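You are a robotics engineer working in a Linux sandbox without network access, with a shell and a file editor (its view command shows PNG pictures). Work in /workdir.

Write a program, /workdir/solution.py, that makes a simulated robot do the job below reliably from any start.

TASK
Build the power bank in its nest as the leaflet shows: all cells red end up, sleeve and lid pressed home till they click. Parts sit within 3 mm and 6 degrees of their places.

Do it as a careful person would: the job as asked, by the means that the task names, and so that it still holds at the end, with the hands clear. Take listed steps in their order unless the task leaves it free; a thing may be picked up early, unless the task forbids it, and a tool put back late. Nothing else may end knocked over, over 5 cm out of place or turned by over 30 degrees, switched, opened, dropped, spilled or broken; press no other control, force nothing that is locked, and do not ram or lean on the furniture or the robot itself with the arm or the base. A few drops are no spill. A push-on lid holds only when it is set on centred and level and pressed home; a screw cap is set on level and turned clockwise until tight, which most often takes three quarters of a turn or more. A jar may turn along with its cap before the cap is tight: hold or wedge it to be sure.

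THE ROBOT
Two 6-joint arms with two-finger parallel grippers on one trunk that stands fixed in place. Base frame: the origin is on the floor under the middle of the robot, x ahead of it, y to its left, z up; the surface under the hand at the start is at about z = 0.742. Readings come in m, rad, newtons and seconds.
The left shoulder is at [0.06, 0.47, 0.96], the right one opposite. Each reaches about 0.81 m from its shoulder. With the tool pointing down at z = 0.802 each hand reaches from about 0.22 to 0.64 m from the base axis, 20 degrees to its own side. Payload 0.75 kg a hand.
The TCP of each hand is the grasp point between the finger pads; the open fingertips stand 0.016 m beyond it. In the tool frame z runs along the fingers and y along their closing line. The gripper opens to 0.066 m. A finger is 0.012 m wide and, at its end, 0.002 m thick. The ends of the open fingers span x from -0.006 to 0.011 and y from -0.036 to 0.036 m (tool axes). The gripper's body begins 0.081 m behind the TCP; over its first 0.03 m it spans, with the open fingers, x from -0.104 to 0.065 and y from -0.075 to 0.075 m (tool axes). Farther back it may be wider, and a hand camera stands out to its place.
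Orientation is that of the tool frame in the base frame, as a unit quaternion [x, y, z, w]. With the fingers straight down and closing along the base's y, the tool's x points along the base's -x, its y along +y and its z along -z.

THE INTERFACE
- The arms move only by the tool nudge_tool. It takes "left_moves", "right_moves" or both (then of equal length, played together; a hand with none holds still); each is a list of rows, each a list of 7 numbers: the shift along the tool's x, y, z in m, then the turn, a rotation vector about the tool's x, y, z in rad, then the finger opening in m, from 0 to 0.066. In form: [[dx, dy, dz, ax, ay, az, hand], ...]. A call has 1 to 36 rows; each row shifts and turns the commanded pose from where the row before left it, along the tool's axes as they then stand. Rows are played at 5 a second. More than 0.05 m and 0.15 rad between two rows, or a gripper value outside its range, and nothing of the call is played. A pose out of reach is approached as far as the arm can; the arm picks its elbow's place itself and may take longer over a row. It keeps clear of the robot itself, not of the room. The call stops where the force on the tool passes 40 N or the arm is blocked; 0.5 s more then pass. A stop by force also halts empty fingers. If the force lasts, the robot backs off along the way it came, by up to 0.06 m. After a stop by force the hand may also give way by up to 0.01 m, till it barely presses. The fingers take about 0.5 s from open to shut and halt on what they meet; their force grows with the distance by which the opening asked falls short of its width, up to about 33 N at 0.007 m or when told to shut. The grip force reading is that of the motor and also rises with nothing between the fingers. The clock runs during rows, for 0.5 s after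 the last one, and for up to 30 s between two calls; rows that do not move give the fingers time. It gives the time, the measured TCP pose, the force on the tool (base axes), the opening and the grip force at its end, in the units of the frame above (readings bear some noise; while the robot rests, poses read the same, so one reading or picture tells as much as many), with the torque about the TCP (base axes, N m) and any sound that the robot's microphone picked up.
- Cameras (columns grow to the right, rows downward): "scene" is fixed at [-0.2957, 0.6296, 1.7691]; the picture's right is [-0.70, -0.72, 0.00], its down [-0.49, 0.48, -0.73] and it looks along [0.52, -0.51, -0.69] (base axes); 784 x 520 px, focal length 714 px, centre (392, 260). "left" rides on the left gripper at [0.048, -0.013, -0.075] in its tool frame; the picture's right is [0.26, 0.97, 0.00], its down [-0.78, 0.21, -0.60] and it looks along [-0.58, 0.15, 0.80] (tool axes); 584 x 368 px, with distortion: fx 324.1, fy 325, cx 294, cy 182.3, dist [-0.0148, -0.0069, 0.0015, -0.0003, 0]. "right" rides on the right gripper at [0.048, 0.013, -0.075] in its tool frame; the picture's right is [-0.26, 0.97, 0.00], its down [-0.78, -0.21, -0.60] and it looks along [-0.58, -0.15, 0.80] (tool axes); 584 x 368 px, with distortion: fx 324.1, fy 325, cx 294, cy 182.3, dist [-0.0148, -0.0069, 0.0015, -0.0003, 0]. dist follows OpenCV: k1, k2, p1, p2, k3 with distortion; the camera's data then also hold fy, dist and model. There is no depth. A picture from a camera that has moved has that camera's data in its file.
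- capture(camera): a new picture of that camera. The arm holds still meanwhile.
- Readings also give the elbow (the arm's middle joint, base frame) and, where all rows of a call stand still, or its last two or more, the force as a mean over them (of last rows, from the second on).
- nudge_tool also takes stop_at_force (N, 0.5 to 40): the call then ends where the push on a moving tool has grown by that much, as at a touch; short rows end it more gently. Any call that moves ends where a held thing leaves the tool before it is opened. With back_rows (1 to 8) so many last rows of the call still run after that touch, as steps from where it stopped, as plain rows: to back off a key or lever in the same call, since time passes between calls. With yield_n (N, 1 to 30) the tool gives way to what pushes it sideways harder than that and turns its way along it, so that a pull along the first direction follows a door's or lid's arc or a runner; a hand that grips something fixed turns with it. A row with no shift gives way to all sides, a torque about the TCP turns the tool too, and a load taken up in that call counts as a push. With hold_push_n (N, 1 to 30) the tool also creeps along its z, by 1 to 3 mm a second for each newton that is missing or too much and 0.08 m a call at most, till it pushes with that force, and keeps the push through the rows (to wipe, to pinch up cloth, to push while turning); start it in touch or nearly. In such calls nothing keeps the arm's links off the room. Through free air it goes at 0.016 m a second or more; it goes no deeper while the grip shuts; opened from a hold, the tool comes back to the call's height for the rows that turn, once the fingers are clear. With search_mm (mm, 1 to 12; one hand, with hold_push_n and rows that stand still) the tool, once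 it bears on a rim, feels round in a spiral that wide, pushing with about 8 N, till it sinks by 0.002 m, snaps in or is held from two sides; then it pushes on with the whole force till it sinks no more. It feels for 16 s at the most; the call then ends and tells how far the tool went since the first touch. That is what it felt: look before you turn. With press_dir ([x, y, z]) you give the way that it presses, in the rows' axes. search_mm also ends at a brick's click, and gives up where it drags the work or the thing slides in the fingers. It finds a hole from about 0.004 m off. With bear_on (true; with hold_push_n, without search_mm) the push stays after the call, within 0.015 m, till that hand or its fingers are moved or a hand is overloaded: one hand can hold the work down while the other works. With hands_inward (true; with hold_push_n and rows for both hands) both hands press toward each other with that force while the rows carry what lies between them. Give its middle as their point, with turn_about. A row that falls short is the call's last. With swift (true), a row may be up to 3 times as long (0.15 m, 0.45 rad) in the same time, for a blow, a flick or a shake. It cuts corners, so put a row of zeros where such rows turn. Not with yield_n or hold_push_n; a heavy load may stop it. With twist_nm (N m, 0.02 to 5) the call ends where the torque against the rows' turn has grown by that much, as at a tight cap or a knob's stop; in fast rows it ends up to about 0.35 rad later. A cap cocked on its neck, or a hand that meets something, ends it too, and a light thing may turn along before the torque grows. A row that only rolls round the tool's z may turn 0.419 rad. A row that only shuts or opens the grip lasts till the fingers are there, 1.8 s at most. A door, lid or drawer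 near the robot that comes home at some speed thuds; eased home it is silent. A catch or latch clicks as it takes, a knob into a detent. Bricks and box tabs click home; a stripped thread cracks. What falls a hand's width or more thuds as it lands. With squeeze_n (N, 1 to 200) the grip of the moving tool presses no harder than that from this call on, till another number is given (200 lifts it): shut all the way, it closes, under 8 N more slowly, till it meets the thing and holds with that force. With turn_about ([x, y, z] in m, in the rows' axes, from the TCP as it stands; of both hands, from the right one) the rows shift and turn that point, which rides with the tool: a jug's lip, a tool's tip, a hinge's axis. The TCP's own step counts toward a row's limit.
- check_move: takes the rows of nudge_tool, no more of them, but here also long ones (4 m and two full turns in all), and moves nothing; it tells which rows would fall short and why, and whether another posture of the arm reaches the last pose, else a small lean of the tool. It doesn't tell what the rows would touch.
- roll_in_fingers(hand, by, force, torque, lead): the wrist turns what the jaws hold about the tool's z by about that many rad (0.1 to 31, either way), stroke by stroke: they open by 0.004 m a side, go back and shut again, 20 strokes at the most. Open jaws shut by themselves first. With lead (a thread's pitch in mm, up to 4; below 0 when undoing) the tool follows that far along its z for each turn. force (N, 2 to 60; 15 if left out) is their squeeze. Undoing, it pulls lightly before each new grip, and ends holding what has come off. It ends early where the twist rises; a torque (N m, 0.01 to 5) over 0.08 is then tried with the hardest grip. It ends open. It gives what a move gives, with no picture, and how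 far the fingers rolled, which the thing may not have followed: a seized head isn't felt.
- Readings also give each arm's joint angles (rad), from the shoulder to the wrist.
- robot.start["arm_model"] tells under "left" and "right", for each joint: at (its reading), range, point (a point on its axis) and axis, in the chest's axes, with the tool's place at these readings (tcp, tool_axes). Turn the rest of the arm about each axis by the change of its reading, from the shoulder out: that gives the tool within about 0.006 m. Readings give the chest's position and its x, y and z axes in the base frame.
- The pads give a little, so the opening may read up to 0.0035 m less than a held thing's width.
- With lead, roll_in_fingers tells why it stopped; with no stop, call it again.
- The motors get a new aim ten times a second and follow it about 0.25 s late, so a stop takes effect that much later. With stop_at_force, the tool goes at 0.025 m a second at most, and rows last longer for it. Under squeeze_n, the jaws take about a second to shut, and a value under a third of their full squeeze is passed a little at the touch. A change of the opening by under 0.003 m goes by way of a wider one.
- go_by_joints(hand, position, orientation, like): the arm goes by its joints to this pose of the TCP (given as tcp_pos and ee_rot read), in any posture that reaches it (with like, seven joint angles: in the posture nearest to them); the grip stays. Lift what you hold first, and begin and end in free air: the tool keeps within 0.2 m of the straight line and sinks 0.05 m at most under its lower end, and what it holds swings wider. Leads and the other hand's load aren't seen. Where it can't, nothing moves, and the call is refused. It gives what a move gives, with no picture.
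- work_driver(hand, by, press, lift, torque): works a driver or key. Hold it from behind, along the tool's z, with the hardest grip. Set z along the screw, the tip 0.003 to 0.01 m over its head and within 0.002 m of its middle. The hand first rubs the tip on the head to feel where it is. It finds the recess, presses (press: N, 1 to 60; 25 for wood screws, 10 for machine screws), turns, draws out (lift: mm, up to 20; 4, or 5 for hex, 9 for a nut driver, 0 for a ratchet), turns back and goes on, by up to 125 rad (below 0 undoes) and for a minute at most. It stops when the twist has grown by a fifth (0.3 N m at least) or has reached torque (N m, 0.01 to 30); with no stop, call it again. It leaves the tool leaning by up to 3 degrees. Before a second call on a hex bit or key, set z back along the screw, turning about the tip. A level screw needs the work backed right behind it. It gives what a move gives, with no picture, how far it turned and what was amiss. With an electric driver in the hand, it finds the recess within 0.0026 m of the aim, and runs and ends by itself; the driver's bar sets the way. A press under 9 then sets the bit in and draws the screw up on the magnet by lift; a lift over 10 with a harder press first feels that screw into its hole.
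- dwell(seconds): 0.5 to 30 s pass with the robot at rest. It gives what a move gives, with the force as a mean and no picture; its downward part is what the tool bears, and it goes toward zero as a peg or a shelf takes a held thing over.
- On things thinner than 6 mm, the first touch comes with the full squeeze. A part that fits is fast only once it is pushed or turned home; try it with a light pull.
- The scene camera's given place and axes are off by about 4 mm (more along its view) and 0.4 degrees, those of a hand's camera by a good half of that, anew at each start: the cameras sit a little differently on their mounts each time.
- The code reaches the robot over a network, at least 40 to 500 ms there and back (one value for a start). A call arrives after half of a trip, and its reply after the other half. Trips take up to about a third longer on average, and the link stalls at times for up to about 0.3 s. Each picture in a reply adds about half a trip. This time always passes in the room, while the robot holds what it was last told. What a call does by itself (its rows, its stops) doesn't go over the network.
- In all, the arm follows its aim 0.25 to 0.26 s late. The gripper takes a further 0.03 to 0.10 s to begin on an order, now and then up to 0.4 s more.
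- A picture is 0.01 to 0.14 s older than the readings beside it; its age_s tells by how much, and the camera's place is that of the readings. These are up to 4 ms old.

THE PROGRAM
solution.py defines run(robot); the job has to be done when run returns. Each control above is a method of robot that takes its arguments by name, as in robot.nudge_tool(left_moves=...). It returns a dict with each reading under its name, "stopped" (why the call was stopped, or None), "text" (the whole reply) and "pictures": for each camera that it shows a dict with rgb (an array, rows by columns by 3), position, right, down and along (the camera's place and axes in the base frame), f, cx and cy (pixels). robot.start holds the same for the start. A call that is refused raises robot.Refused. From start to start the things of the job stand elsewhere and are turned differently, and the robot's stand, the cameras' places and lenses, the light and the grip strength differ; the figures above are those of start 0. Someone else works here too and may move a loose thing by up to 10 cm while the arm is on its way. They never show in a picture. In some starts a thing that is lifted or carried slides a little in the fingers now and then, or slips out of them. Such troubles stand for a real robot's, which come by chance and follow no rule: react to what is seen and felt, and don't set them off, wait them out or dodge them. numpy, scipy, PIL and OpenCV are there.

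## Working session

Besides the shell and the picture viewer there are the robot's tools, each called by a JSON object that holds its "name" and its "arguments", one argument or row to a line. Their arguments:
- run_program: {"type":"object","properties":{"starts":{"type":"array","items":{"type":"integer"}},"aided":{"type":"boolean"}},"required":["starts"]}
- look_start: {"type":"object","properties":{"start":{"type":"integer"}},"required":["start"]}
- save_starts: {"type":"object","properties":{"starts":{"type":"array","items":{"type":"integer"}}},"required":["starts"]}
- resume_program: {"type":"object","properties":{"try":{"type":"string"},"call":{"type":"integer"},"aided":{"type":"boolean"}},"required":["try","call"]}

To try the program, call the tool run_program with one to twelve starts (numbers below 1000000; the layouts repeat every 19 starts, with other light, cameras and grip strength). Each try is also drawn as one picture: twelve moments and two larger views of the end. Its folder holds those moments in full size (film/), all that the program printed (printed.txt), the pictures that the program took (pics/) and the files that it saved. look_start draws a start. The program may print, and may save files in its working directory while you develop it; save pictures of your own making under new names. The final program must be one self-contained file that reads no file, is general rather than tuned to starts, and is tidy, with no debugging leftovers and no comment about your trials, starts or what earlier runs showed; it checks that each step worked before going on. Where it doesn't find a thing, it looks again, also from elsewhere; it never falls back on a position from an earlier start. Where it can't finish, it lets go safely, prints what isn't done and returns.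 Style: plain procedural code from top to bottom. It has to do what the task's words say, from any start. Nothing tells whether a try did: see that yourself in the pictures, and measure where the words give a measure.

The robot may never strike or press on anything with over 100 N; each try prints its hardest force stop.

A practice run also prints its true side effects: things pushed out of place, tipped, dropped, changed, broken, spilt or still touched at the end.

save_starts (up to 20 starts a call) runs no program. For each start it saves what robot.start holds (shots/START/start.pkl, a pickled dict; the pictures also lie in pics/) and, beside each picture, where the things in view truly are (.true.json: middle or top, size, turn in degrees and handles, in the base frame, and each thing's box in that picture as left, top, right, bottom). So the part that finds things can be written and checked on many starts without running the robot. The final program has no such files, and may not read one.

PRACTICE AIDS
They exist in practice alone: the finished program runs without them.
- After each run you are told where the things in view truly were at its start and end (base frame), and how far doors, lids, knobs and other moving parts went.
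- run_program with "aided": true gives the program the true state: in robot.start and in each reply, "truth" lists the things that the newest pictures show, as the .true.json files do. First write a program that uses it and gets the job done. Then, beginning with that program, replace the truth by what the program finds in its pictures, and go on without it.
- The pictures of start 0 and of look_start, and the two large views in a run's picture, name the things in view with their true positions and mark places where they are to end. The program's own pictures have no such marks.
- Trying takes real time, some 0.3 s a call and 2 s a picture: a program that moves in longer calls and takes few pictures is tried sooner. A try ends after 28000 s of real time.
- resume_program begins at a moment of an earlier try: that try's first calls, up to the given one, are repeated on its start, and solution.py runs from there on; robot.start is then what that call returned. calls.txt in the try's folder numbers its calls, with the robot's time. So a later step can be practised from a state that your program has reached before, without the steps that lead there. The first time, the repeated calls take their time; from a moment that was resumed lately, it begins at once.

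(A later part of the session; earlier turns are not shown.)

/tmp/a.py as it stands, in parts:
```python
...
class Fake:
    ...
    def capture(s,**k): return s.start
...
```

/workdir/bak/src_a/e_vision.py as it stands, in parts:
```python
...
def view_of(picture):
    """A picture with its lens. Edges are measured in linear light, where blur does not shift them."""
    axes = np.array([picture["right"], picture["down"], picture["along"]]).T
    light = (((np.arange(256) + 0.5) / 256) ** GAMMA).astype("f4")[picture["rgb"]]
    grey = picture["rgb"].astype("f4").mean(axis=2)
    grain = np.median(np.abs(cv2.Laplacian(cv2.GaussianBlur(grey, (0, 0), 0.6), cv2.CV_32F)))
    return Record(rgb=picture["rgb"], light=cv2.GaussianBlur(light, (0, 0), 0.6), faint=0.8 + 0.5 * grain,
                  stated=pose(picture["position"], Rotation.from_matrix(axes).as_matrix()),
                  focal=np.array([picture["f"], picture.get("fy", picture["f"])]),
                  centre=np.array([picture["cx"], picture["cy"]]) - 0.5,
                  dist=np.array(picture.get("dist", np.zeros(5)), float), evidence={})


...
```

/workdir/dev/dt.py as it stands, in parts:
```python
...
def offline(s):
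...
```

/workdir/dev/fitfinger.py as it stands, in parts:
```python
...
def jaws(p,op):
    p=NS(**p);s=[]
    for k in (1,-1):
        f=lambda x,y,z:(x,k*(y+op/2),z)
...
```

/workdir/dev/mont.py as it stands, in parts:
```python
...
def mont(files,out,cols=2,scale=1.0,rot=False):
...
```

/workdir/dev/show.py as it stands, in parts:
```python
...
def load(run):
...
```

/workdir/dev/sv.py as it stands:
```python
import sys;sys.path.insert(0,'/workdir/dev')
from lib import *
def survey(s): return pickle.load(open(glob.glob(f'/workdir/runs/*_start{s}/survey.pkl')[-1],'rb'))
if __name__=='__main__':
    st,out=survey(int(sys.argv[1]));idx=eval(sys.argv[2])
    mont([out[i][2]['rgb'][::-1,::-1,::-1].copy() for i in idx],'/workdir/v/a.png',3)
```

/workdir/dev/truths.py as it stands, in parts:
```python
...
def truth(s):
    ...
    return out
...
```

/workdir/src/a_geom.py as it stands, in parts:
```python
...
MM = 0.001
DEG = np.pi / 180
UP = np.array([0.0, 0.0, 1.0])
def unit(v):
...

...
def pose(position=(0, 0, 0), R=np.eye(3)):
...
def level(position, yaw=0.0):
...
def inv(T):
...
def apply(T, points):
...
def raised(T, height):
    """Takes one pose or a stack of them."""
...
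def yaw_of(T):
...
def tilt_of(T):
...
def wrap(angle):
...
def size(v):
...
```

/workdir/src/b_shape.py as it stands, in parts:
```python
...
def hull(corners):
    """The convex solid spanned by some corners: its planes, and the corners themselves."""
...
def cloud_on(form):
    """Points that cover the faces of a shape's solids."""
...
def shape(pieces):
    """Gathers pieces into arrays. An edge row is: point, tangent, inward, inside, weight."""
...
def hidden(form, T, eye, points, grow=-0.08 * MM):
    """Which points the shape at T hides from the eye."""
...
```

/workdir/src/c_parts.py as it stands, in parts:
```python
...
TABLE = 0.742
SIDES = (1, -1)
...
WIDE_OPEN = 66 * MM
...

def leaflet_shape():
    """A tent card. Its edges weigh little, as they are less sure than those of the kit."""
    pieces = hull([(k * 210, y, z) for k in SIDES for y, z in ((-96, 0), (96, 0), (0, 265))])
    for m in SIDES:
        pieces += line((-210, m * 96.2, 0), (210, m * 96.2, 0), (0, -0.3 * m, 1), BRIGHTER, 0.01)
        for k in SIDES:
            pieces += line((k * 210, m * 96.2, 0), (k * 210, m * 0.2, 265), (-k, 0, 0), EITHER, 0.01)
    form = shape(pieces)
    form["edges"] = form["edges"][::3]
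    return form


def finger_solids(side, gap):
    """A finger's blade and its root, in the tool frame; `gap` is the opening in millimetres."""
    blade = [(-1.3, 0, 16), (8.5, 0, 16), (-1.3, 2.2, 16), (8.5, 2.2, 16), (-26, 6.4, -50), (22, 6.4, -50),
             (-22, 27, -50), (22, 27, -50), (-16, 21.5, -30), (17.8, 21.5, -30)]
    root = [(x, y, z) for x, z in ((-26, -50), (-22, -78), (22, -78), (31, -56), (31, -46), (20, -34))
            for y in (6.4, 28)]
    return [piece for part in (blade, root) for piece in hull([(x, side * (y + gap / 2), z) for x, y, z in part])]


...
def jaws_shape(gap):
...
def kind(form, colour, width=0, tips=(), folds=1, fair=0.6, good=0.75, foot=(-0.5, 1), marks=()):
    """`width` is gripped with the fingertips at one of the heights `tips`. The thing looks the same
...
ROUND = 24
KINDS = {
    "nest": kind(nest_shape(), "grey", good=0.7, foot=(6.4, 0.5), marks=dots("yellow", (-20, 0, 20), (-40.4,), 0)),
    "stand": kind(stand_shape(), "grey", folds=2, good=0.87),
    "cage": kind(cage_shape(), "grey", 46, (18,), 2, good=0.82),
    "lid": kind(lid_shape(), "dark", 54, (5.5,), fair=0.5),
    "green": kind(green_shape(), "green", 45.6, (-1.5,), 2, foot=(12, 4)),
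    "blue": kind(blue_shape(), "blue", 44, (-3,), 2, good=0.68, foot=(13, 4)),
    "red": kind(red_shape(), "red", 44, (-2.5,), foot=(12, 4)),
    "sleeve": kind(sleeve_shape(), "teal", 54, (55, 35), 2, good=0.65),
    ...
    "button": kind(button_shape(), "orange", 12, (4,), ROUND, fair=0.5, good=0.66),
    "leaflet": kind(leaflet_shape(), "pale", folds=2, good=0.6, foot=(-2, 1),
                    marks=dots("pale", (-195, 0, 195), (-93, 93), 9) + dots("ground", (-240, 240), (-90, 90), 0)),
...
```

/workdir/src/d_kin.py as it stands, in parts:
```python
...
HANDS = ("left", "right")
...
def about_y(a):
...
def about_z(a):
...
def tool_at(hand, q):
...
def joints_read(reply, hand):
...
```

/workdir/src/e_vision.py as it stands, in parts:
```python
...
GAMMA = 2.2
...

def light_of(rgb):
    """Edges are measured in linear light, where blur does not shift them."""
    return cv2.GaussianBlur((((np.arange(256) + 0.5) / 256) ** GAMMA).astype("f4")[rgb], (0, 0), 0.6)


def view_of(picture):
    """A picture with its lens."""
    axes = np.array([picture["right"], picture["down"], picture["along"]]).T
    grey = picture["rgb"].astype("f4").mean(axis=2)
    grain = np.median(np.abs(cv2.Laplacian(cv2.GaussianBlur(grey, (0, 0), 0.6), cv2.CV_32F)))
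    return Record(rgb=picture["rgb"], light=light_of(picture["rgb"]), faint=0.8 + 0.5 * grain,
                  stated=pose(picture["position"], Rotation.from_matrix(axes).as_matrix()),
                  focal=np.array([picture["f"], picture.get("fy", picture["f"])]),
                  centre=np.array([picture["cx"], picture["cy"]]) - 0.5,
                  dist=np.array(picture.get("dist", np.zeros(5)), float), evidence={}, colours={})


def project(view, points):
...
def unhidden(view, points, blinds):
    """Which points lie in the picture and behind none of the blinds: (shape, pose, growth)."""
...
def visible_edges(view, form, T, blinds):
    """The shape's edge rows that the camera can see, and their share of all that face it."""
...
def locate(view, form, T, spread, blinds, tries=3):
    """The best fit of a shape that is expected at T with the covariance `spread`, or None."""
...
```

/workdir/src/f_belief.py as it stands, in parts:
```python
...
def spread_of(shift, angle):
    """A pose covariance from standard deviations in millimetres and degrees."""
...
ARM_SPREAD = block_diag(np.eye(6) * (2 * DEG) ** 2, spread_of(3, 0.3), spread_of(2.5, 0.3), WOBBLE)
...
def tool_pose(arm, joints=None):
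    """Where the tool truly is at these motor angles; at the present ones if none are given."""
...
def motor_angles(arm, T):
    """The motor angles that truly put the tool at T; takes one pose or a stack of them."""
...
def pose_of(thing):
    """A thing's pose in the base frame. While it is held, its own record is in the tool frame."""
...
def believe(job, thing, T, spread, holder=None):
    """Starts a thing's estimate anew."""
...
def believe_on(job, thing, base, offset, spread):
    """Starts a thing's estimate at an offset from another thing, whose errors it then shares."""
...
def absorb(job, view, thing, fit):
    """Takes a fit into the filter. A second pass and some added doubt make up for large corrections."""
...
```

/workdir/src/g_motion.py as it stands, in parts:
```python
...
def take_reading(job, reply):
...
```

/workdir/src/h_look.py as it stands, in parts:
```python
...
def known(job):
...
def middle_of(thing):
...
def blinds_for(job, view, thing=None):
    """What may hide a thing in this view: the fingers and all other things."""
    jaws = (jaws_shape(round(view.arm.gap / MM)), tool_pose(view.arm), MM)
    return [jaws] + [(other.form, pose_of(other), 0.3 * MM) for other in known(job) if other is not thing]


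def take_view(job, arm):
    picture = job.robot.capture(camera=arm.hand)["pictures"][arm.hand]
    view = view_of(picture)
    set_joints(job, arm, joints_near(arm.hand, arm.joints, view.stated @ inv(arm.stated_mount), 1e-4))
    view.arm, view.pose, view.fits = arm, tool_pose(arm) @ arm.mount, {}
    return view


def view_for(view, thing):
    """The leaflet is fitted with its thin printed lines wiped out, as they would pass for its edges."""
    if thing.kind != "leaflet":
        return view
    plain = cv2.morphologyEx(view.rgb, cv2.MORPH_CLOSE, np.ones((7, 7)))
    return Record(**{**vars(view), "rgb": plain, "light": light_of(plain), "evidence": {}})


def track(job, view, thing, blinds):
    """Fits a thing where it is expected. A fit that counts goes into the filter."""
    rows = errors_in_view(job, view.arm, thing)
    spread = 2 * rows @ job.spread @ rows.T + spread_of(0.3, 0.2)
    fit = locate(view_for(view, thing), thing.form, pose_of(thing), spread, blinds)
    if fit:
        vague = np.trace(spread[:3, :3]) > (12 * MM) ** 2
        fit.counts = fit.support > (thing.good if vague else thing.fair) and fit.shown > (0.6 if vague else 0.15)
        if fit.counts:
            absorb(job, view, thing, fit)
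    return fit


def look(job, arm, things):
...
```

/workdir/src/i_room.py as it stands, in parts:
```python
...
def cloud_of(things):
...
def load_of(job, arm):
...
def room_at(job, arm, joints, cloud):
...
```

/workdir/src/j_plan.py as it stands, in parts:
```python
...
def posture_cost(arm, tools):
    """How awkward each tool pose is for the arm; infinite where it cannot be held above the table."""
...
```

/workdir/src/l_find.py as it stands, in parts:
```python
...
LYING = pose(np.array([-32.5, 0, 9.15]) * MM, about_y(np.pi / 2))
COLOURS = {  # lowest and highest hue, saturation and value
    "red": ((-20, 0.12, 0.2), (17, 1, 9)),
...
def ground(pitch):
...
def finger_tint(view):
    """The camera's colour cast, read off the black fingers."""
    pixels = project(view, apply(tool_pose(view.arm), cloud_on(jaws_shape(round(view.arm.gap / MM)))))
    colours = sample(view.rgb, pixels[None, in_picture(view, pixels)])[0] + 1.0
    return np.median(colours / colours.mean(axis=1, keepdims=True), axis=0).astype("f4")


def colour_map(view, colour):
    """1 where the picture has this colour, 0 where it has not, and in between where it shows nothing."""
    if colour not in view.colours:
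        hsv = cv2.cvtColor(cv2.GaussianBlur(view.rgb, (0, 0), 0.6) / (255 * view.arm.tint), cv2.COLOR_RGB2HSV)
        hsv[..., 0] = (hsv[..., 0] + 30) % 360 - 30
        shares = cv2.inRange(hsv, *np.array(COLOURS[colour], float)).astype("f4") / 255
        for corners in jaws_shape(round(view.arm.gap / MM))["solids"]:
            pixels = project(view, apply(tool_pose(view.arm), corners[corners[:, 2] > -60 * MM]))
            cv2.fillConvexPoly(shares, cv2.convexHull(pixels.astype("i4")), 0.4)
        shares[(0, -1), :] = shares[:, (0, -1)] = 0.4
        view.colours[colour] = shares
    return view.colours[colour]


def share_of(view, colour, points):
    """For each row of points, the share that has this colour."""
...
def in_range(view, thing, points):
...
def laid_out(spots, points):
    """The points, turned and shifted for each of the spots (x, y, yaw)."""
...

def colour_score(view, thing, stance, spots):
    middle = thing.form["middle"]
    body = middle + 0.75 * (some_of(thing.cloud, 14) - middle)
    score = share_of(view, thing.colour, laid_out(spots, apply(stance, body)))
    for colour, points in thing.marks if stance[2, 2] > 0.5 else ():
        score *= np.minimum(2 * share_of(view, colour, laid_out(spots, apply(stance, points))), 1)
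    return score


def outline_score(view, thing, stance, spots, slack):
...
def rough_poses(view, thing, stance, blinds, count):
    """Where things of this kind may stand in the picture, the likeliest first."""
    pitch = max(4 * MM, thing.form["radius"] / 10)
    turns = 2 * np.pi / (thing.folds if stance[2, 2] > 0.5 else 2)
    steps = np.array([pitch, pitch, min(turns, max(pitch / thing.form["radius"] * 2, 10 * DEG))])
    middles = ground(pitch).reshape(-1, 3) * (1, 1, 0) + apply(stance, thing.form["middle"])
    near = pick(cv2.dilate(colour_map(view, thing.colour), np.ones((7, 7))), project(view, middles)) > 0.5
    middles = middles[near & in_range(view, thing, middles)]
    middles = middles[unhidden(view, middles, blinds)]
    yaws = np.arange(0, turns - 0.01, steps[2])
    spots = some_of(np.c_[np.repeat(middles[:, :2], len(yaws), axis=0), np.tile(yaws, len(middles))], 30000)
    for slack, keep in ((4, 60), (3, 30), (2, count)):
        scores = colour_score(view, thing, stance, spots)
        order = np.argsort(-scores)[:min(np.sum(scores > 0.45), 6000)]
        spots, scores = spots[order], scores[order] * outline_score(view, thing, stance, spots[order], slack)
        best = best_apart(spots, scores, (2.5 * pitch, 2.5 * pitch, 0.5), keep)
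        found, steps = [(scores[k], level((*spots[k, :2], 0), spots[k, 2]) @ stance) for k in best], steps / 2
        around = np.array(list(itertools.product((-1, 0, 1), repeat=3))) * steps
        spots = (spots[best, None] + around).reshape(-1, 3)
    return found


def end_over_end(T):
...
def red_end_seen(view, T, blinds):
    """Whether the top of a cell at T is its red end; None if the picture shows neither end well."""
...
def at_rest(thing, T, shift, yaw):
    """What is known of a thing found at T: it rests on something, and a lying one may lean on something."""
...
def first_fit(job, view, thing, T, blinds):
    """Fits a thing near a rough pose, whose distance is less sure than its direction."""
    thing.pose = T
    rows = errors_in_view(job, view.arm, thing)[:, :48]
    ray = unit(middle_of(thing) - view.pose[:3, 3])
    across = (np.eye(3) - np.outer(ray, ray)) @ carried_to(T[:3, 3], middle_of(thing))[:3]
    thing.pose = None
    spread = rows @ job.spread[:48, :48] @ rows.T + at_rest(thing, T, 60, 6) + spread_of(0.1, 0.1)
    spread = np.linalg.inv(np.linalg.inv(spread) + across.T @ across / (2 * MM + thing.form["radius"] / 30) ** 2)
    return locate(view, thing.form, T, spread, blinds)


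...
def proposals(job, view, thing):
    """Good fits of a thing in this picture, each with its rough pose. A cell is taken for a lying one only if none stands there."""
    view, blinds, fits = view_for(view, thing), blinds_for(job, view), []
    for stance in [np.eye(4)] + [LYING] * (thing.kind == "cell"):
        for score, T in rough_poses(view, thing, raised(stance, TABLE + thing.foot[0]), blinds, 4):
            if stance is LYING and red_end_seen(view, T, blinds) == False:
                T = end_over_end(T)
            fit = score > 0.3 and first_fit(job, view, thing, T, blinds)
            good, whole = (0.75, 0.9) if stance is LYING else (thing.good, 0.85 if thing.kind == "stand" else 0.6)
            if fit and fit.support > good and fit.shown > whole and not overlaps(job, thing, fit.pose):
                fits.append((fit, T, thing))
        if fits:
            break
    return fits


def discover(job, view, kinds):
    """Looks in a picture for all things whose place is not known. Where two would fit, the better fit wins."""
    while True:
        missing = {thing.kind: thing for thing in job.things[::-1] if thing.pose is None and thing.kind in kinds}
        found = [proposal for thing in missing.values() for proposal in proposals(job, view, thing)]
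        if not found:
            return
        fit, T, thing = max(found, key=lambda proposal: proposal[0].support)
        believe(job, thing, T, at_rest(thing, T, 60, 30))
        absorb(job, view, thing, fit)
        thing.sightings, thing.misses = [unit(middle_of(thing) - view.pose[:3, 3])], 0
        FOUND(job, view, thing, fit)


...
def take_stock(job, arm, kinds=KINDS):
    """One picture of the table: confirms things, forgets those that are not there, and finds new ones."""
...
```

```bash
cd /workdir; cat > dev/dt5.py <<'E'
import sys;sys.path.insert(0,'/workdir/dev')
from dt import *
import lib
lib.FOUND=lambda *a:0
ims=[]
for s in eval(sys.argv[1]):
    job,views=offline(s);tr=truth(s);st,out=survey(s);th=job.by['leaflet']
    for i in (1,2,4,0,8,9,11,7):
        h,r,p=out[i];take_reading(job,r);job.robot=Record(capture=lambda camera:{'pictures':{h:p}})
        v=take_stock(job,job.arms[h],[k for k in KINDS if k!='leaflet'])
        if i in(0,7):
            w=view_for(v,th);bl=blinds_for(job,v);L=[];im=w.rgb[:,:,::-1].copy()
            t=[t for t in tr if t[0]=='leaflet'];T0=level((*t[0][1][:2],.74),t[0][2]*DEG) if t else None
            for k,(sc,T) in enumerate(rough_poses(w,th,raised(np.eye(4),.74),bl,4)):
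                f=first_fit(job,w,th,T,bl)
                L.append('%.2f (%.2f %.2f %.0f)'%(sc,*T[:2,3],yaw_of(T)/DEG)+(' %.2f/%.2f'%(f.support,f.shown) if f else ''))
                if f and k==0:
                    for p in project(w,apply(f.pose,visible_edges(w,th.form,f.pose,bl)[0][:,:3])): cv2.circle(im,tuple(np.round(p).astype(int)),1,(255,0,255),-1)
            if t:
                f=first_fit(job,w,th,T0,bl);sp=np.array([[*T0[:2,3],yaw_of(T0)]]);stn=raised(np.eye(4),.74)
                L.append('TRUE %s c%.2f o%.2f'%(t[0][1][:2],colour_score(w,th,stn,sp)[0],outline_score(w,th,stn,sp,4)[0])+(' %.2f/%.2f'%(f.support,f.shown) if f else ''))
            print(s,i,*L,sep=' | ');ims.append(im[::-1,::-1])
mont(ims,'/workdir/v/a.png',4,.75)
E
python dev/dt5.py "[20,22,24,26,29,36]"
```

```text
20 | 0 | 0.33 (0.69 -0.01 86) 0.14/0.59 | 0.27 (0.79 0.09 95) 0.30/0.76 | 0.22 (0.78 0.16 92) 0.41/0.81 | 0.22 (0.75 -0.07 138) 0.10/0.73 | TRUE [0.572, -0.155] c0.61 o0.31 0.47/0.71
20 | 7 | 0.22 (0.58 -0.15 95) 0.55/0.73 | 0.21 (0.67 0.02 89) 0.17/0.57 | 0.18 (0.58 -0.25 95) 0.43/0.73 | 0.17 (0.57 -0.03 86) 0.55/0.62 | TRUE [0.572, -0.155] c0.77 o0.37 0.55/0.73
22 | 0 | 0.32 (0.67 -0.04 72) 0.61/0.52 | 0.24 (0.71 0.10 3) 0.19/0.75 | 0.23 (0.75 0.03 74) 0.12/0.66 | 0.22 (0.73 0.11 46) 0.17/0.53 | TRUE [0.668, -0.026] c0.67 o0.37 0.82/0.52
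22 | 7 | 0.33 (0.69 -0.06 97) 0.69/0.45 | 0.27 (0.78 -0.05 83) 0.31/0.74 | 0.27 (0.60 -0.03 83) 0.37/0.28 | 0.24 (0.68 -0.15 89) 0.49/0.76 | TRUE [0.668, -0.026] c0.77 o0.48 0.83/0.41
24 | 0 | 0.37 (0.74 -0.03 92) 0.57/0.62 | 0.25 (0.82 0.45 86) 0.68/0.37 | 0.24 (0.65 0.01 100) 0.60/0.80 | 0.22 (0.56 -0.03 89) 0.91/0.70 | TRUE [0.574, -0.05] c0.63 o0.21 0.92/0.69
24 | 7 | 0.29 (0.58 -0.09 92) 0.66/0.64 | 0.22 (0.71 -0.08 97) 0.34/0.57 | 0.20 (0.78 -0.10 89) 0.20/0.79 | 0.20 (0.69 0.11 80) 0.17/0.55 | TRUE [0.574, -0.05] c0.81 o0.43 0.77/0.65
26 | 0 | 0.37 (0.62 0.01 89) 0.86/0.56 | 0.25 (0.75 0.03 97) 0.16/0.64 | 0.21 (0.69 -0.07 92) 0.48/0.78 | 0.21 (0.69 0.07 66) 0.12/0.63 | TRUE (0.624, 0.042) c0.86 o0.36 0.85/0.56
26 | 7 | 0.29 (0.79 -0.09 89) 0.15/0.66 | 0.27 (0.69 0.04 92) 0.99/0.78 | 0.27 (0.77 0.05 95) 0.76/0.66 | 0.26 (0.62 -0.05 86) 0.59/0.58 | TRUE (0.624, 0.042) c0.71 o0.50 0.98/0.77
29 | 0 | 0.34 (0.68 -0.10 86) 0.47/0.59 | 0.30 (0.69 0.02 86) 0.45/0.52 | 0.25 (0.81 -0.01 -6) 0.41/1.00 | 0.25 (0.81 -0.01 175) 0.41/1.00 | TRUE [0.681, -0.091] c0.79 o0.30 0.45/0.60
29 | 7 | 0.29 (0.71 -0.10 112) 0.22/0.62 | 0.26 (0.69 -0.10 83) 0.67/0.61 | 0.25 (0.69 0.08 83) 0.37/0.59 | 0.22 (0.69 -0.19 92) 0.52/0.92 | TRUE [0.681, -0.091] c0.50 o0.46 0.67/0.60
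36 | 0 | 0.34 (0.67 -0.11 92) 0.47/0.58 | 0.32 (0.71 0.03 92) 0.67/0.57 | 0.27 (0.75 -0.14 77) 0.17/0.56 | 0.27 (0.59 0.04 77) 0.14/0.41 | TRUE [0.676, -0.119] c1.00 o0.41 0.46/0.57
36 | 7 | 0.28 (0.66 -0.13 115) 0.18/0.78 | 0.27 (0.69 -0.10 77) 0.57/0.80 | 0.25 (0.60 0.06 92) 0.35/0.50 | 0.24 (0.77 -0.06 120) 0.27/0.80 | TRUE [0.676, -0.119] c0.49 o0.51 0.57/0.90
```

View /workdir/v/a.png

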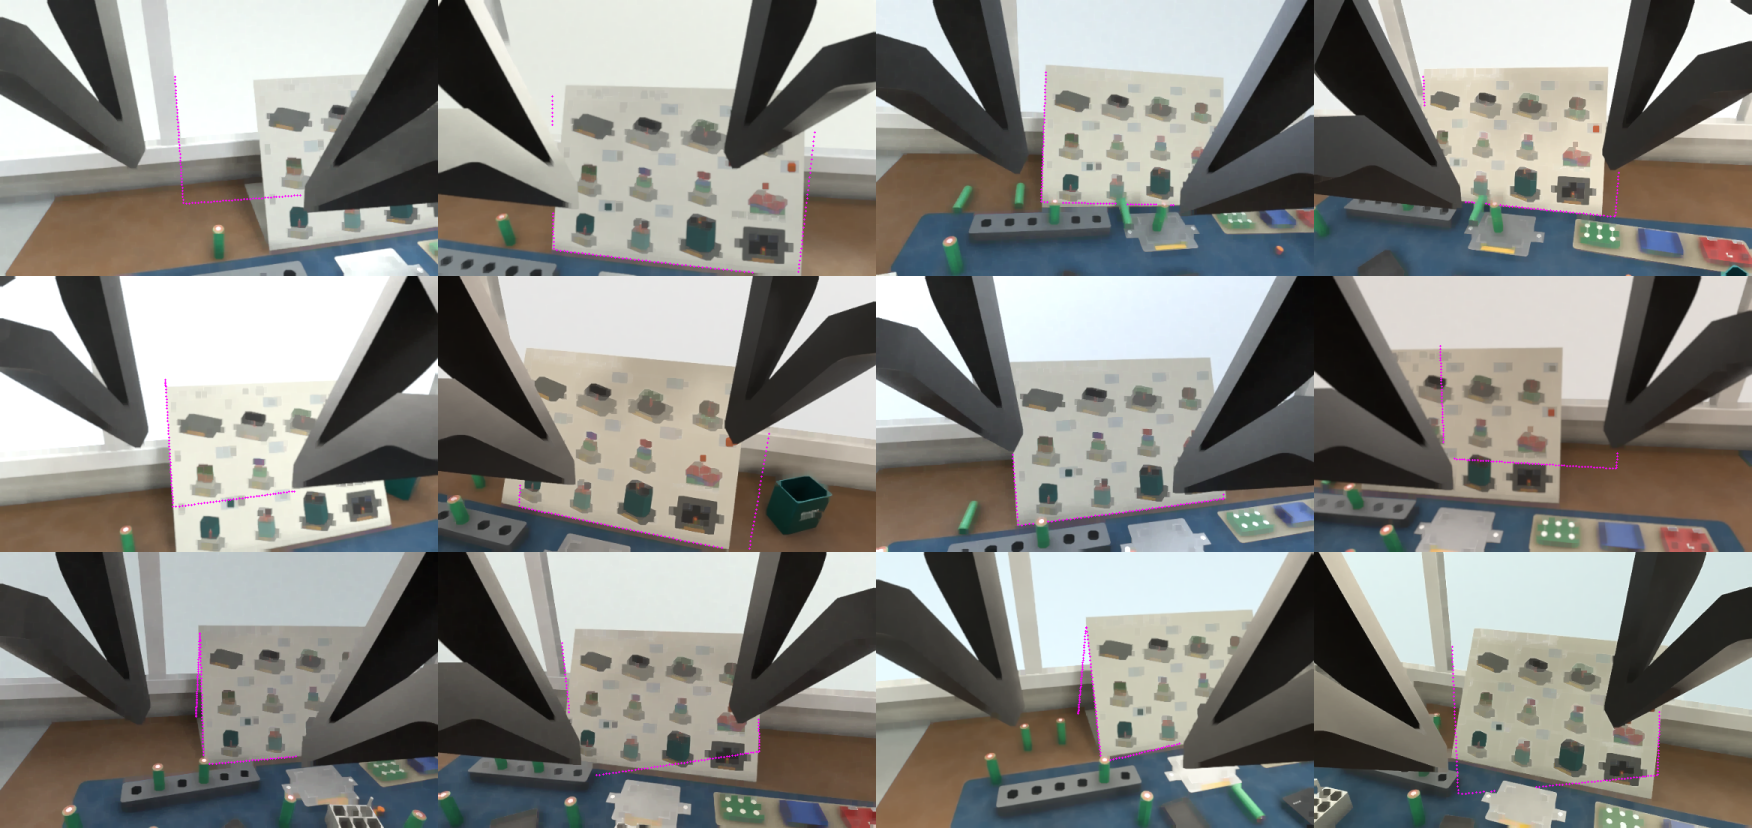

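```bash
cd /workdir; python - <<'E'
s=open('src/c_parts.py').read()
a=s.index('def leaflet_shape');b=s.index('def finger_solids')
s=s[:a]+'''def leaflet_shape():
    """A tent card whose printed face looks toward -y."""
    return shape(hull([(k * 210, y, z) for k in SIDES for y, z in ((-96, 0), (96, 0), (0, 265))]))


'''+s[b:]
a=s.index('    "leaflet": kind(');s=s[:a]+'}\n'
s=s.replace('44, (-3,), 2,','44, (-3, 0), 2,').replace('44, (-2.5,), foot','44, (-2.5, 0), foot')
open('src/c_parts.py','w').write(s)

s=open('src/h_look.py').read()
a=s.index('def view_for');b=s.index('def track');s=s[:a]+s[b:]
s=s.replace("locate(view_for(view, thing), ","locate(view, ")
s=s.replace('''    picture = job.robot.capture(camera=arm.hand)["pictures"][arm.hand]
    view = view_of(picture)
''','''    view = view_of(job.robot.capture(camera=arm.hand)["pictures"][arm.hand])
''')
s=s.replace('''    view.arm, view.pose, view.fits = arm, tool_pose(arm) @ arm.mount, {}
''','''    view.arm, view.joints, view.pose, view.fits = arm, arm.joints, tool_pose(arm) @ arm.mount, {}
    view.jaws = jaws_shape(round(arm.gap / MM))
''')
s=s.replace('''    jaws = (jaws_shape(round(view.arm.gap / MM)), tool_pose(view.arm), MM)
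    return [jaws] + [''','''    jaws = (view.jaws, view.pose @ inv(view.arm.mount), MM)
    return [jaws] + [''')
open('src/h_look.py','w').write(s)
s=open('src/e_vision.py').read()
s=s.replace('''def light_of(rgb):
    """Edges are measured in linear light, where blur does not shift them."""
    return cv2.GaussianBlur((((np.arange(256) + 0.5) / 256) ** GAMMA).astype("f4")[rgb], (0, 0), 0.6)


def view_of(picture):
    """A picture with its lens."""
''','''def view_of(picture):
    """A picture with its lens. Edges are measured in linear light, where blur does not shift them."""
    light = (((np.arange(256) + 0.5) / 256) ** GAMMA).astype("f4")[picture["rgb"]]
''').replace('light=light_of(picture["rgb"])',"light=cv2.GaussianBlur(light, (0, 0), 0.6)")
open('src/e_vision.py','w').write(s)

s=open('src/l_find.py').read()
s=s.replace('apply(tool_pose(view.arm), cloud_on(jaws_shape(round(view.arm.gap / MM))))','apply(tool_pose(view.arm), cloud_on(view.jaws))')
s=s.replace('''        for corners in jaws_shape(round(view.arm.gap / MM))["solids"]:
            pixels = project(view, apply(tool_pose(view.arm), corners[corners[:, 2] > -60 * MM]))
            cv2.fillConvexPoly(shares, cv2.convexHull(pixels.astype("i4")), 0.4)
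        shares[(0, -1), :] = shares[:, (0, -1)] = 0.4
''','''        for corners in view.jaws["solids"]:
            pixels = project(view, apply(view.pose @ inv(view.arm.mount), corners[corners[:, 2] > -60 * MM]))
            cv2.fillConvexPoly(shares, cv2.convexHull(pixels.astype("i4")), UNSEEN)
        shares[(0, -1), :] = shares[:, (0, -1)] = UNSEEN
''').replace('''"""1 where the picture has this colour, 0 where it has not, and in between where it shows nothing."""''','''"""1 where the picture has this colour, 0 where it has not, and UNSEEN on the fingers and the border."""''')
s=s.replace("COLOURS = {  #","UNSEEN = 0.4\nCOLOURS = {  #")
s=s.replace("    view, blinds, fits = view_for(view, thing), blinds_for(job, view), []","    blinds, fits = blinds_for(job, view), []")
a=s.index('def discover(')
s=s[:a]+'''def discover(job, view):
    """Looks in a picture for all things whose place is not known. Where two would fit, the better fit wins."""
    while True:
        missing = {thing.kind: thing for thing in job.things if thing.pose is None and thing.kind in KINDS}
        found = [proposal for thing in missing.values() for proposal in proposals(job, view, thing)]
        if not found:
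            return
        fit, T, thing = max(found, key=lambda proposal: proposal[0].support)
        believe(job, thing, T, at_rest(thing, T, 60, 30))
        absorb(job, view, thing, fit)
        thing.sightings, thing.misses, thing.ends_known = [], 0, thing.kind != "cell"
        note_sighting(job, view, thing)


def note_sighting(job, view, thing):
    thing.sightings.append(unit(middle_of(thing) - view.pose[:3, 3]))
    right_way = red_end_seen(view, thing.pose, blinds_for(job, view, thing)) if thing.kind == "cell" else None
    if right_way is not None:
        thing.ends_known = True
        if not right_way:
            believe(job, thing, end_over_end(thing.pose), at_rest(thing, thing.pose, 3, 3))


def find_leaflet(job, views):
    """The leaflet stands where its margins look pale in all pictures, and the table shows round its foot."""
    def agreement(spots, gap):
        def on_face(x, z):
            return x * MM, (z * 96 / 265 - 96) * MM, z * MM + TABLE

        along, heights = np.linspace(-190, 190, 12), np.linspace(10, 70, 4)
        inside = [on_face(x, gap) for x in along] + [on_face(k * (210 - gap), z) for k in SIDES for z in heights]
        outside = [(x * MM, (-96 - gap) * MM, TABLE) for x in along]
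        outside += [on_face(k * (210 + gap), z) for k in SIDES for z in heights]
        inside, outside = laid_out(spots, np.array(inside)), laid_out(spots, np.array(outside))
        return sum(share_of(view, "pale", inside) + share_of(view, "ground", outside) for view in views)

    for view in views:
        view.pose = tool_pose(view.arm, view.joints) @ view.arm.mount
    steps = np.array([24 * MM, 24 * MM, 8 * DEG])
    spots = np.array([(x, y, yaw) for x, y, _ in ground(steps[0]).reshape(-1, 3) if x > 0.4
                      for yaw in np.arange(-138 * DEG, -41 * DEG, steps[2])])
    for gap in (18, 10, 5, 3):
        best, steps = spots[np.argsort(-agreement(spots, gap))[:12]], steps / 2
        spots = spots_round(best, steps)
    return level((*best[0, :2], TABLE - 2 * MM), best[0, 2])
'''
s=s.replace('''        around = np.array(list(itertools.product((-1, 0, 1), repeat=3))) * steps
        spots = (spots[best, None] + around).reshape(-1, 3)
''','''        spots = spots_round(spots[best], steps)
''').replace('''def colour_score(''','''def spots_round(spots, steps):
    return (spots[:, None] + np.array(list(itertools.product((-1, 0, 1), repeat=3))) * steps).reshape(-1, 3)


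def colour_score(''')
open('src/l_find.py','w').write(s)
E
cat > src/m_search.py <<'E'
# ----------------------------------------------------------------------------
# Searching: where to point a camera, and what to conclude from what it shows.
# ----------------------------------------------------------------------------

PITCH = 10 * MM
GROUND = ground(PITCH)
FIRST_VIEWS = (  # the point looked at, heading and slant in degrees, and distance; for the left arm
    ((0.42, 0.10), -15, 33, 0.40), ((0.28, 0.08), -20, 18, 0.35), ((0.30, 0.34), 0, 15, 0.35),
    ((0.43, 0.34), 0, 28, 0.37), ((0.59, 0.32), 0, 42, 0.42), ((0.60, 0.10), -10, 48, 0.55))


def loose_things(job):
    return [thing for thing in known(job) if thing.width and not thing.holder and not thing.built]


def is_sure(thing):
    """A thing is surely there once it has been seen from two directions."""
    return thing.ends_known and (np.array(thing.sightings) @ thing.sightings[0]).min() < np.cos(10 * DEG)


def lose(job, thing):
    """Forgets where a thing is; the search for it will begin there."""
    job.unseen = np.maximum(job.unseen, 0.2 + np.exp(-(np.linalg.norm(GROUND - middle_of(thing), axis=2) / 0.15) ** 2))
    thing.pose = thing.holder = None


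def note_ground(job, view):
    """Keeps the maps of where bare mat is, and of where nobody has looked yet."""
    points = GROUND.reshape(-1, 3)
    blinds = [(form, T, 4 * MM) for form, T, _ in blinds_for(job, view)]
    away = np.linalg.norm(points - view.pose[:3, 3], axis=1)
    seen = unhidden(view, points, blinds) & (away < 0.5)
    job.mat.flat[seen] = share_of(view, "mat", points[seen, None]) > 0.5
    job.unseen.flat[seen] *= away[seen] * 1.2


def take_stock(job, arm):
    """One picture of the table: confirms things, forgets those that are not there, and finds new ones."""
    things = [thing for thing in known(job) if thing.kind in ("nest", "stand")] + loose_things(job)
    view = look(job, arm, things)
    for thing in things:
        fit = view.fits[thing.name]
        if fit and fit.shown > 0.6 and in_range(view, thing, middle_of(thing)):
            if fit.counts and fit.support > thing.good - 0.1:
                note_sighting(job, view, thing)
            elif fit.shown > 0.8 and not fit.counts and not thing.built:
                thing.misses += 1
        if thing.misses >= min(len(thing.sightings), 2):
            lose(job, thing)
    discover(job, view)
    note_ground(job, view)
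    return view


def camera_toward(target, heading, slant, distance):
    """A camera pose that shows the target in the part of the picture that the fingers leave free."""
    ray = about_z(heading) @ about_y(np.pi - slant) @ UP
    return pose(target - distance * ray, about_z(heading) @ about_y(np.pi - slant - 17 * DEG) @ about_z(np.pi / 2))


def face(job, target, distance, thing=None):
    """Takes a free hand to where its camera sees the target, from a direction not yet tried; gives its arm."""
    cameras = np.array([camera_toward(target, heading * DEG, slant * DEG, distance * farther)
                        for heading in range(0, 360, 20) for slant in (8, 22, 36, 50) for farther in (1, 1.3)])
    rays = unit(target - cameras[:, :3, 3])
    shunned = [ray for point, ray in job.faced[-30:] if size(point - target) < 0.04] + (thing.sightings if thing else [])
    costs = sum(3 * np.exp((rays @ ray - 1) / 0.03) for ray in shunned) + np.tile((0, 1), len(rays) // 2)
    if thing and not thing.ends_known:
        costs = costs + 5 * (np.abs(rays @ thing.pose[:3, 2]) < 0.5)
    options = []
    for arm in job.arms.values():
        tools = cameras @ inv(arm.mount)
        effort = 0.3 * np.linalg.norm(motor_angles(arm, tools) - arm.joints, axis=1) + posture_cost(arm, tools)
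        options += [(cost, arm, tool, ray) for cost, tool, ray in zip(costs + effort, tools, rays)
                    if np.isfinite(cost) and not load_of(job, arm)]
    cloud, others = cloud_of(known(job)), [other for other in known(job) if other is not thing]
    for _, arm, tool, ray in sorted(options, key=lambda option: option[0]):
        eye = (tool @ arm.mount)[:3, 3]
        if (not any(hidden(other.form, pose_of(other), eye, target[None] - 12 * MM * ray, 3 * MM) for other in others)
                and room_at(job, arm, motor_angles(arm, tool), cloud) > 25 * MM):
            job.faced.append((target, ray))
            arm.opening = WIDE_OPEN
            travel(job, arm, tool)
            return arm
    return None


def least_seen(job):
    """The patch of open table that most needs a look."""
    points = GROUND.reshape(-1, 3)
    for thing in known(job):
        job.unseen.flat[hidden(thing.form, pose_of(thing), middle_of(thing) + 3 * UP, points, 4 * MM)] = 0
    beside_mat = cv2.distanceTransform(np.uint8(~job.mat), cv2.DIST_L2, 3) * PITCH
    need = cv2.GaussianBlur(job.unseen ** 2 / (1 + (beside_mat / 0.12) ** 2), (0, 0), 2.5)
    return points[need.argmax()]


def search(job, most=40):
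    """Looks round till every thing has been found and seen from two sides, with so many pictures at most."""
    for _ in range(most):
        thing = next((thing for thing in known(job) if thing.kind in KINDS and not is_sure(thing)), None)
        if thing:
            arm, sightings = face(job, middle_of(thing), 0.17 + thing.form["radius"], thing), len(thing.sightings)
            if arm:
                take_stock(job, arm)
            if thing.pose is not None and len(thing.sightings) == sightings:
                thing.misses += 0.5
                if thing.misses >= 1.5:
                    lose(job, thing)
        elif all(thing.pose is not None for thing in job.things if thing.kind != "stand"):
            return
        else:
            target = least_seen(job)
            arm = face(job, target + 5 * MM * UP, 0.28)
            if arm:
                take_stock(job, arm)
            job.unseen[np.linalg.norm(GROUND - target, axis=2) < 0.04] *= 0.5


def survey(job):
    """A first look from high above the near edge of the table, where nothing tall can be in the way."""
    views = []
    for arm, side in zip(job.arms.values(), SIDES):
        for (x, y), heading, slant, distance in FIRST_VIEWS:
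            camera = camera_toward(np.array([x, side * y, TABLE]), side * heading * DEG, slant * DEG, distance)
            travel(job, arm, camera @ inv(arm.mount))
            views.append(take_stock(job, arm))
    leaflet, T = job.named["leaflet"], find_leaflet(job, views)
    for thing in known(job):
        if hidden(leaflet.form, T, views[-1].pose[:3, 3], middle_of(thing)[None], -10 * MM) and not is_sure(thing):
            lose(job, thing)
    if job.named["nest"].pose is None:
        believe(job, leaflet, T, spread_of(0, 0))
    else:
        believe_on(job, leaflet, job.named["nest"], inv(job.named["nest"].pose) @ T, spread_of(0, 0))
E
cat > src/o_main.py <<'E'
# ----------------------------------------------------------------------------
# The job.
# ----------------------------------------------------------------------------

def begin(robot):
    """The records of both arms and of all things. Each camera's mount is trued up on its own fingers."""
    names = [name for kind in KINDS for name in ([f"cell {k + 1}" for k in range(6)] if kind == "cell" else [kind])]
    job = Record(robot=robot, arms={}, things=[], clicks=0, faced=[], dice=np.random.default_rng(0),
                 spread=block_diag(ARM_SPREAD, ARM_SPREAD, np.zeros((6 * len(names) + 6,) * 2)),
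                 mat=np.zeros(GROUND.shape[:2], bool), unseen=np.ones(GROUND.shape[:2]))
    for k, name in enumerate(names + ["leaflet"]):
        sort = name.split()[0]
        job.things.append(Record(name=name, kind=sort, pose=None, holder=None, built=False, slot=48 + 6 * k,
                                 **vars(KINDS.get(sort) or kind(leaflet_shape(), "pale"))))
    job.named = {thing.name: thing for thing in job.things}
    for k, hand in enumerate(HANDS):
        joints = joints_read(robot.start, hand)
        mount = inv(tool_at(hand, joints)) @ view_of(robot.start["pictures"][hand]).stated
        job.arms[hand] = Record(hand=hand, slot=24 * k, joints=joints, zeros=np.zeros(6), mount=mount,
                                stated_mount=mount, base=np.eye(4), wobble=np.zeros(6), aim=joints,
                                aim_known=False, opening=WIDE_OPEN, gap=robot.start[hand + "_opening"])
    for arm in job.arms.values():
        view = take_view(job, arm)
        track(job, view, Record(form=view.jaws, pose=np.eye(4), holder=arm, slot=None, fair=0.6, good=0.6), [])
        arm.tint = finger_tint(view)
    return job
E
cat > dev/dt4.py <<'E'
import sys;sys.path.insert(0,'/workdir/dev')
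from sv import *
from truths import truth
SURV=[20,21,22,23,24,26,27,29,32,33,34,36]
import lib
for s in eval(sys.argv[1]):
    tr=truth(s);st,out=survey_data=pickle.load(open(glob.glob(f'/workdir/runs/*_start{s}/survey.pkl')[-1],'rb'));t0=time.time()
    job=begin(Record(start=st,capture=lambda camera:st));order=iter((1,2,3,4,5,0,8,9,10,11,12,7))
    def travel(job,arm,T):
        h,r,p=out[next(order)];take_reading(job,r);job.robot=Record(capture=lambda camera:{'pictures':{h:p}})
    lib.travel=travel
    lib.survey(job)
    L=[];E=[];D=[]
    for th in job.things:
        if th.pose is None: L.append('NO-'+th.name);continue
        m=middle_of(th);c=[(size(m-t[1]),t) for t in tr if t[0]==th.kind]
        if not c: continue
        d,t=min(c,key=lambda x:x[0]);dy=0 if th.folds==ROUND else wrap((t[2]*DEG-yaw_of(th.pose))*th.folds)/th.folds/DEG
        D.append((th,m-t[1],dy,t))
    med=np.median([d for _,d,_,_ in D],axis=0)
    for th,d,dy,t in D:
        d=d-med
        if size(d)>.007 or abs(dy)>3 or th.kind=='leaflet' or not is_sure(th) or (t[3]>20)!=(tilt_of(th.pose)>.5): L.append(f'{th.name}{np.round(d*1e3).astype(int)} y{dy:.0f}'+(f' n{len(th.sightings)}' if th.kind!='leaflet' else ''))
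    print(s,'%.0fs'%(time.time()-t0),med*1e3,*L,sep=' | ')
    cv2.imwrite(f'/workdir/v/m{s}.png',cv2.resize(np.dstack([job.mat*255,np.minimum(job.unseen,1)*0,np.minimum(job.unseen,1)*255]).astype('u1')[::-1,::-1],None,fx=3,fy=3,interpolation=0))
E
sed -i 's/^def survey(s)/def survey_of(s)/; s/st,out=survey(int/st,out=survey_of(int/' dev/sv.py
export OMP_NUM_THREADS=1; time (python dev/dt4.py "SURV[::2]" & python dev/dt4.py "SURV[1::2]"; wait); python dev/mont.py v/a.png 4 1 0 v/m2?.png v/m3?.png
```

```text
21 | 15s | [ 2.49 -3.72 -0.48] | cage[6 1 0] y1 n1 | sleeve[-3  0  0] y1 n1 | cell 1[5 1 3] y0 n2 | cell 6[-4  4 10] y0 n2 | leaflet[ 0 -3  0] y1
23 | 14s | [4.88 3.   0.26] | NO-button | lid[ 1 -2  0] y-0 n1 | red[ 3 -3  0] y-1 n2 | cell 1[-1  2  0] y0 n3 | leaflet[ 2  0 -1] y-1
26 | 14s | [1.78 0.58 0.29] | sleeve[-1 -2  0] y-0 n2 | cell 1[ 8  1 -8] y0 n3 | cell 2[1 1 1] y0 n2 | leaflet[ 2 -1 -1] y-0
29 | 18s | [ 4.73 -2.43  0.16] | NO-button | lid[-2 -2  0] y-0 n1 | sleeve[-2 -1  1] y-0 n2 | leaflet[-1 -3 -1] y-0
33 | 18s | [-1.31  3.85  0.24] | lid[ 6 -1 -1] y-1 n1 | sleeve[ 1 -2  0] y-1 n1 | cap[-1  0 -1] y-1 n2 | cell 1[ 19  -1 -15] y0 n3 | cell 2[-7  0  0] y0 n2 | button[ 3 -2 -2] y0 n1 | leaflet[ 1  1 -1] y-1
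36 | 12s | [-0.79  0.14 -0.13] | red[ 1 -1  0] y0 n1 | sleeve[ 1 -2  1] y-0 n1 | cell 1[ 0  0 -1] y0 n2 | cell 2[0 2 0] y0 n2 | cell 3[1 2 0] y0 n2 | leaflet[-11  -4   0] y1
20 | 14s | [-6.76  1.34  0.23] | NO-sleeve | NO-button | red[ 5 -1 -1] y-1 n2 | cell 2[-1  1  0] y0 n1 | leaflet[-6 -2 -1] y-0
22 | 15s | [ 8.2  -6.97 -0.43] | cage[5 3 0] y0 n2 | red[-8 -1  1] y0 n3 | sleeve[-6  0  2] y1 n2 | cell 1[ 2 -1  0] y0 n3 | cell 2[15  1 -1] y0 n3 | leaflet[-3 -3  0] y1
24 | 16s | [ 3.05 -3.31  0.23] | lid[-6  1  0] y1 n1 | red[-7 -2  1] y1 n1 | sleeve[-5 -5  2] y1 n5 | cap[ 4  1 -1] y1 n1 | cell 1[4 3 6] y0 n1 | button[-2  0 -1] y0 n1 | leaflet[ 0 -7 -1] y1
27 | 17s | [ 5.16 -4.    0.2 ] | NO-cap | cage[1 1 0] y1 n1 | sleeve[-1  0  1] y-0 n1 | cell 1[ 4  0 -1] y0 n3 | button[-2 -1 -1] y0 n3 | leaflet[-1  0 -1] y1
32 | 14s | [ 4.24 -0.38 -0.16] | red[ 0 -2  0] y-0 n3 | sleeve[ 0 -2  1] y0 n2 | cell 1[ 1  0 -1] y0 n1 | cell 2[ 1  2 -1] y0 n2 | cell 3[-1  1  0] y0 n3
34 | 16s | [ 2.41  0.62 -0.18] | cap[ 0  0 -1] y-1 n2 | button[ 2 -1 -1] y0 n1 | leaflet[-1  1  0] y1
real	1m32.448s
user	2m57.836s
sys	0m2.020s
```

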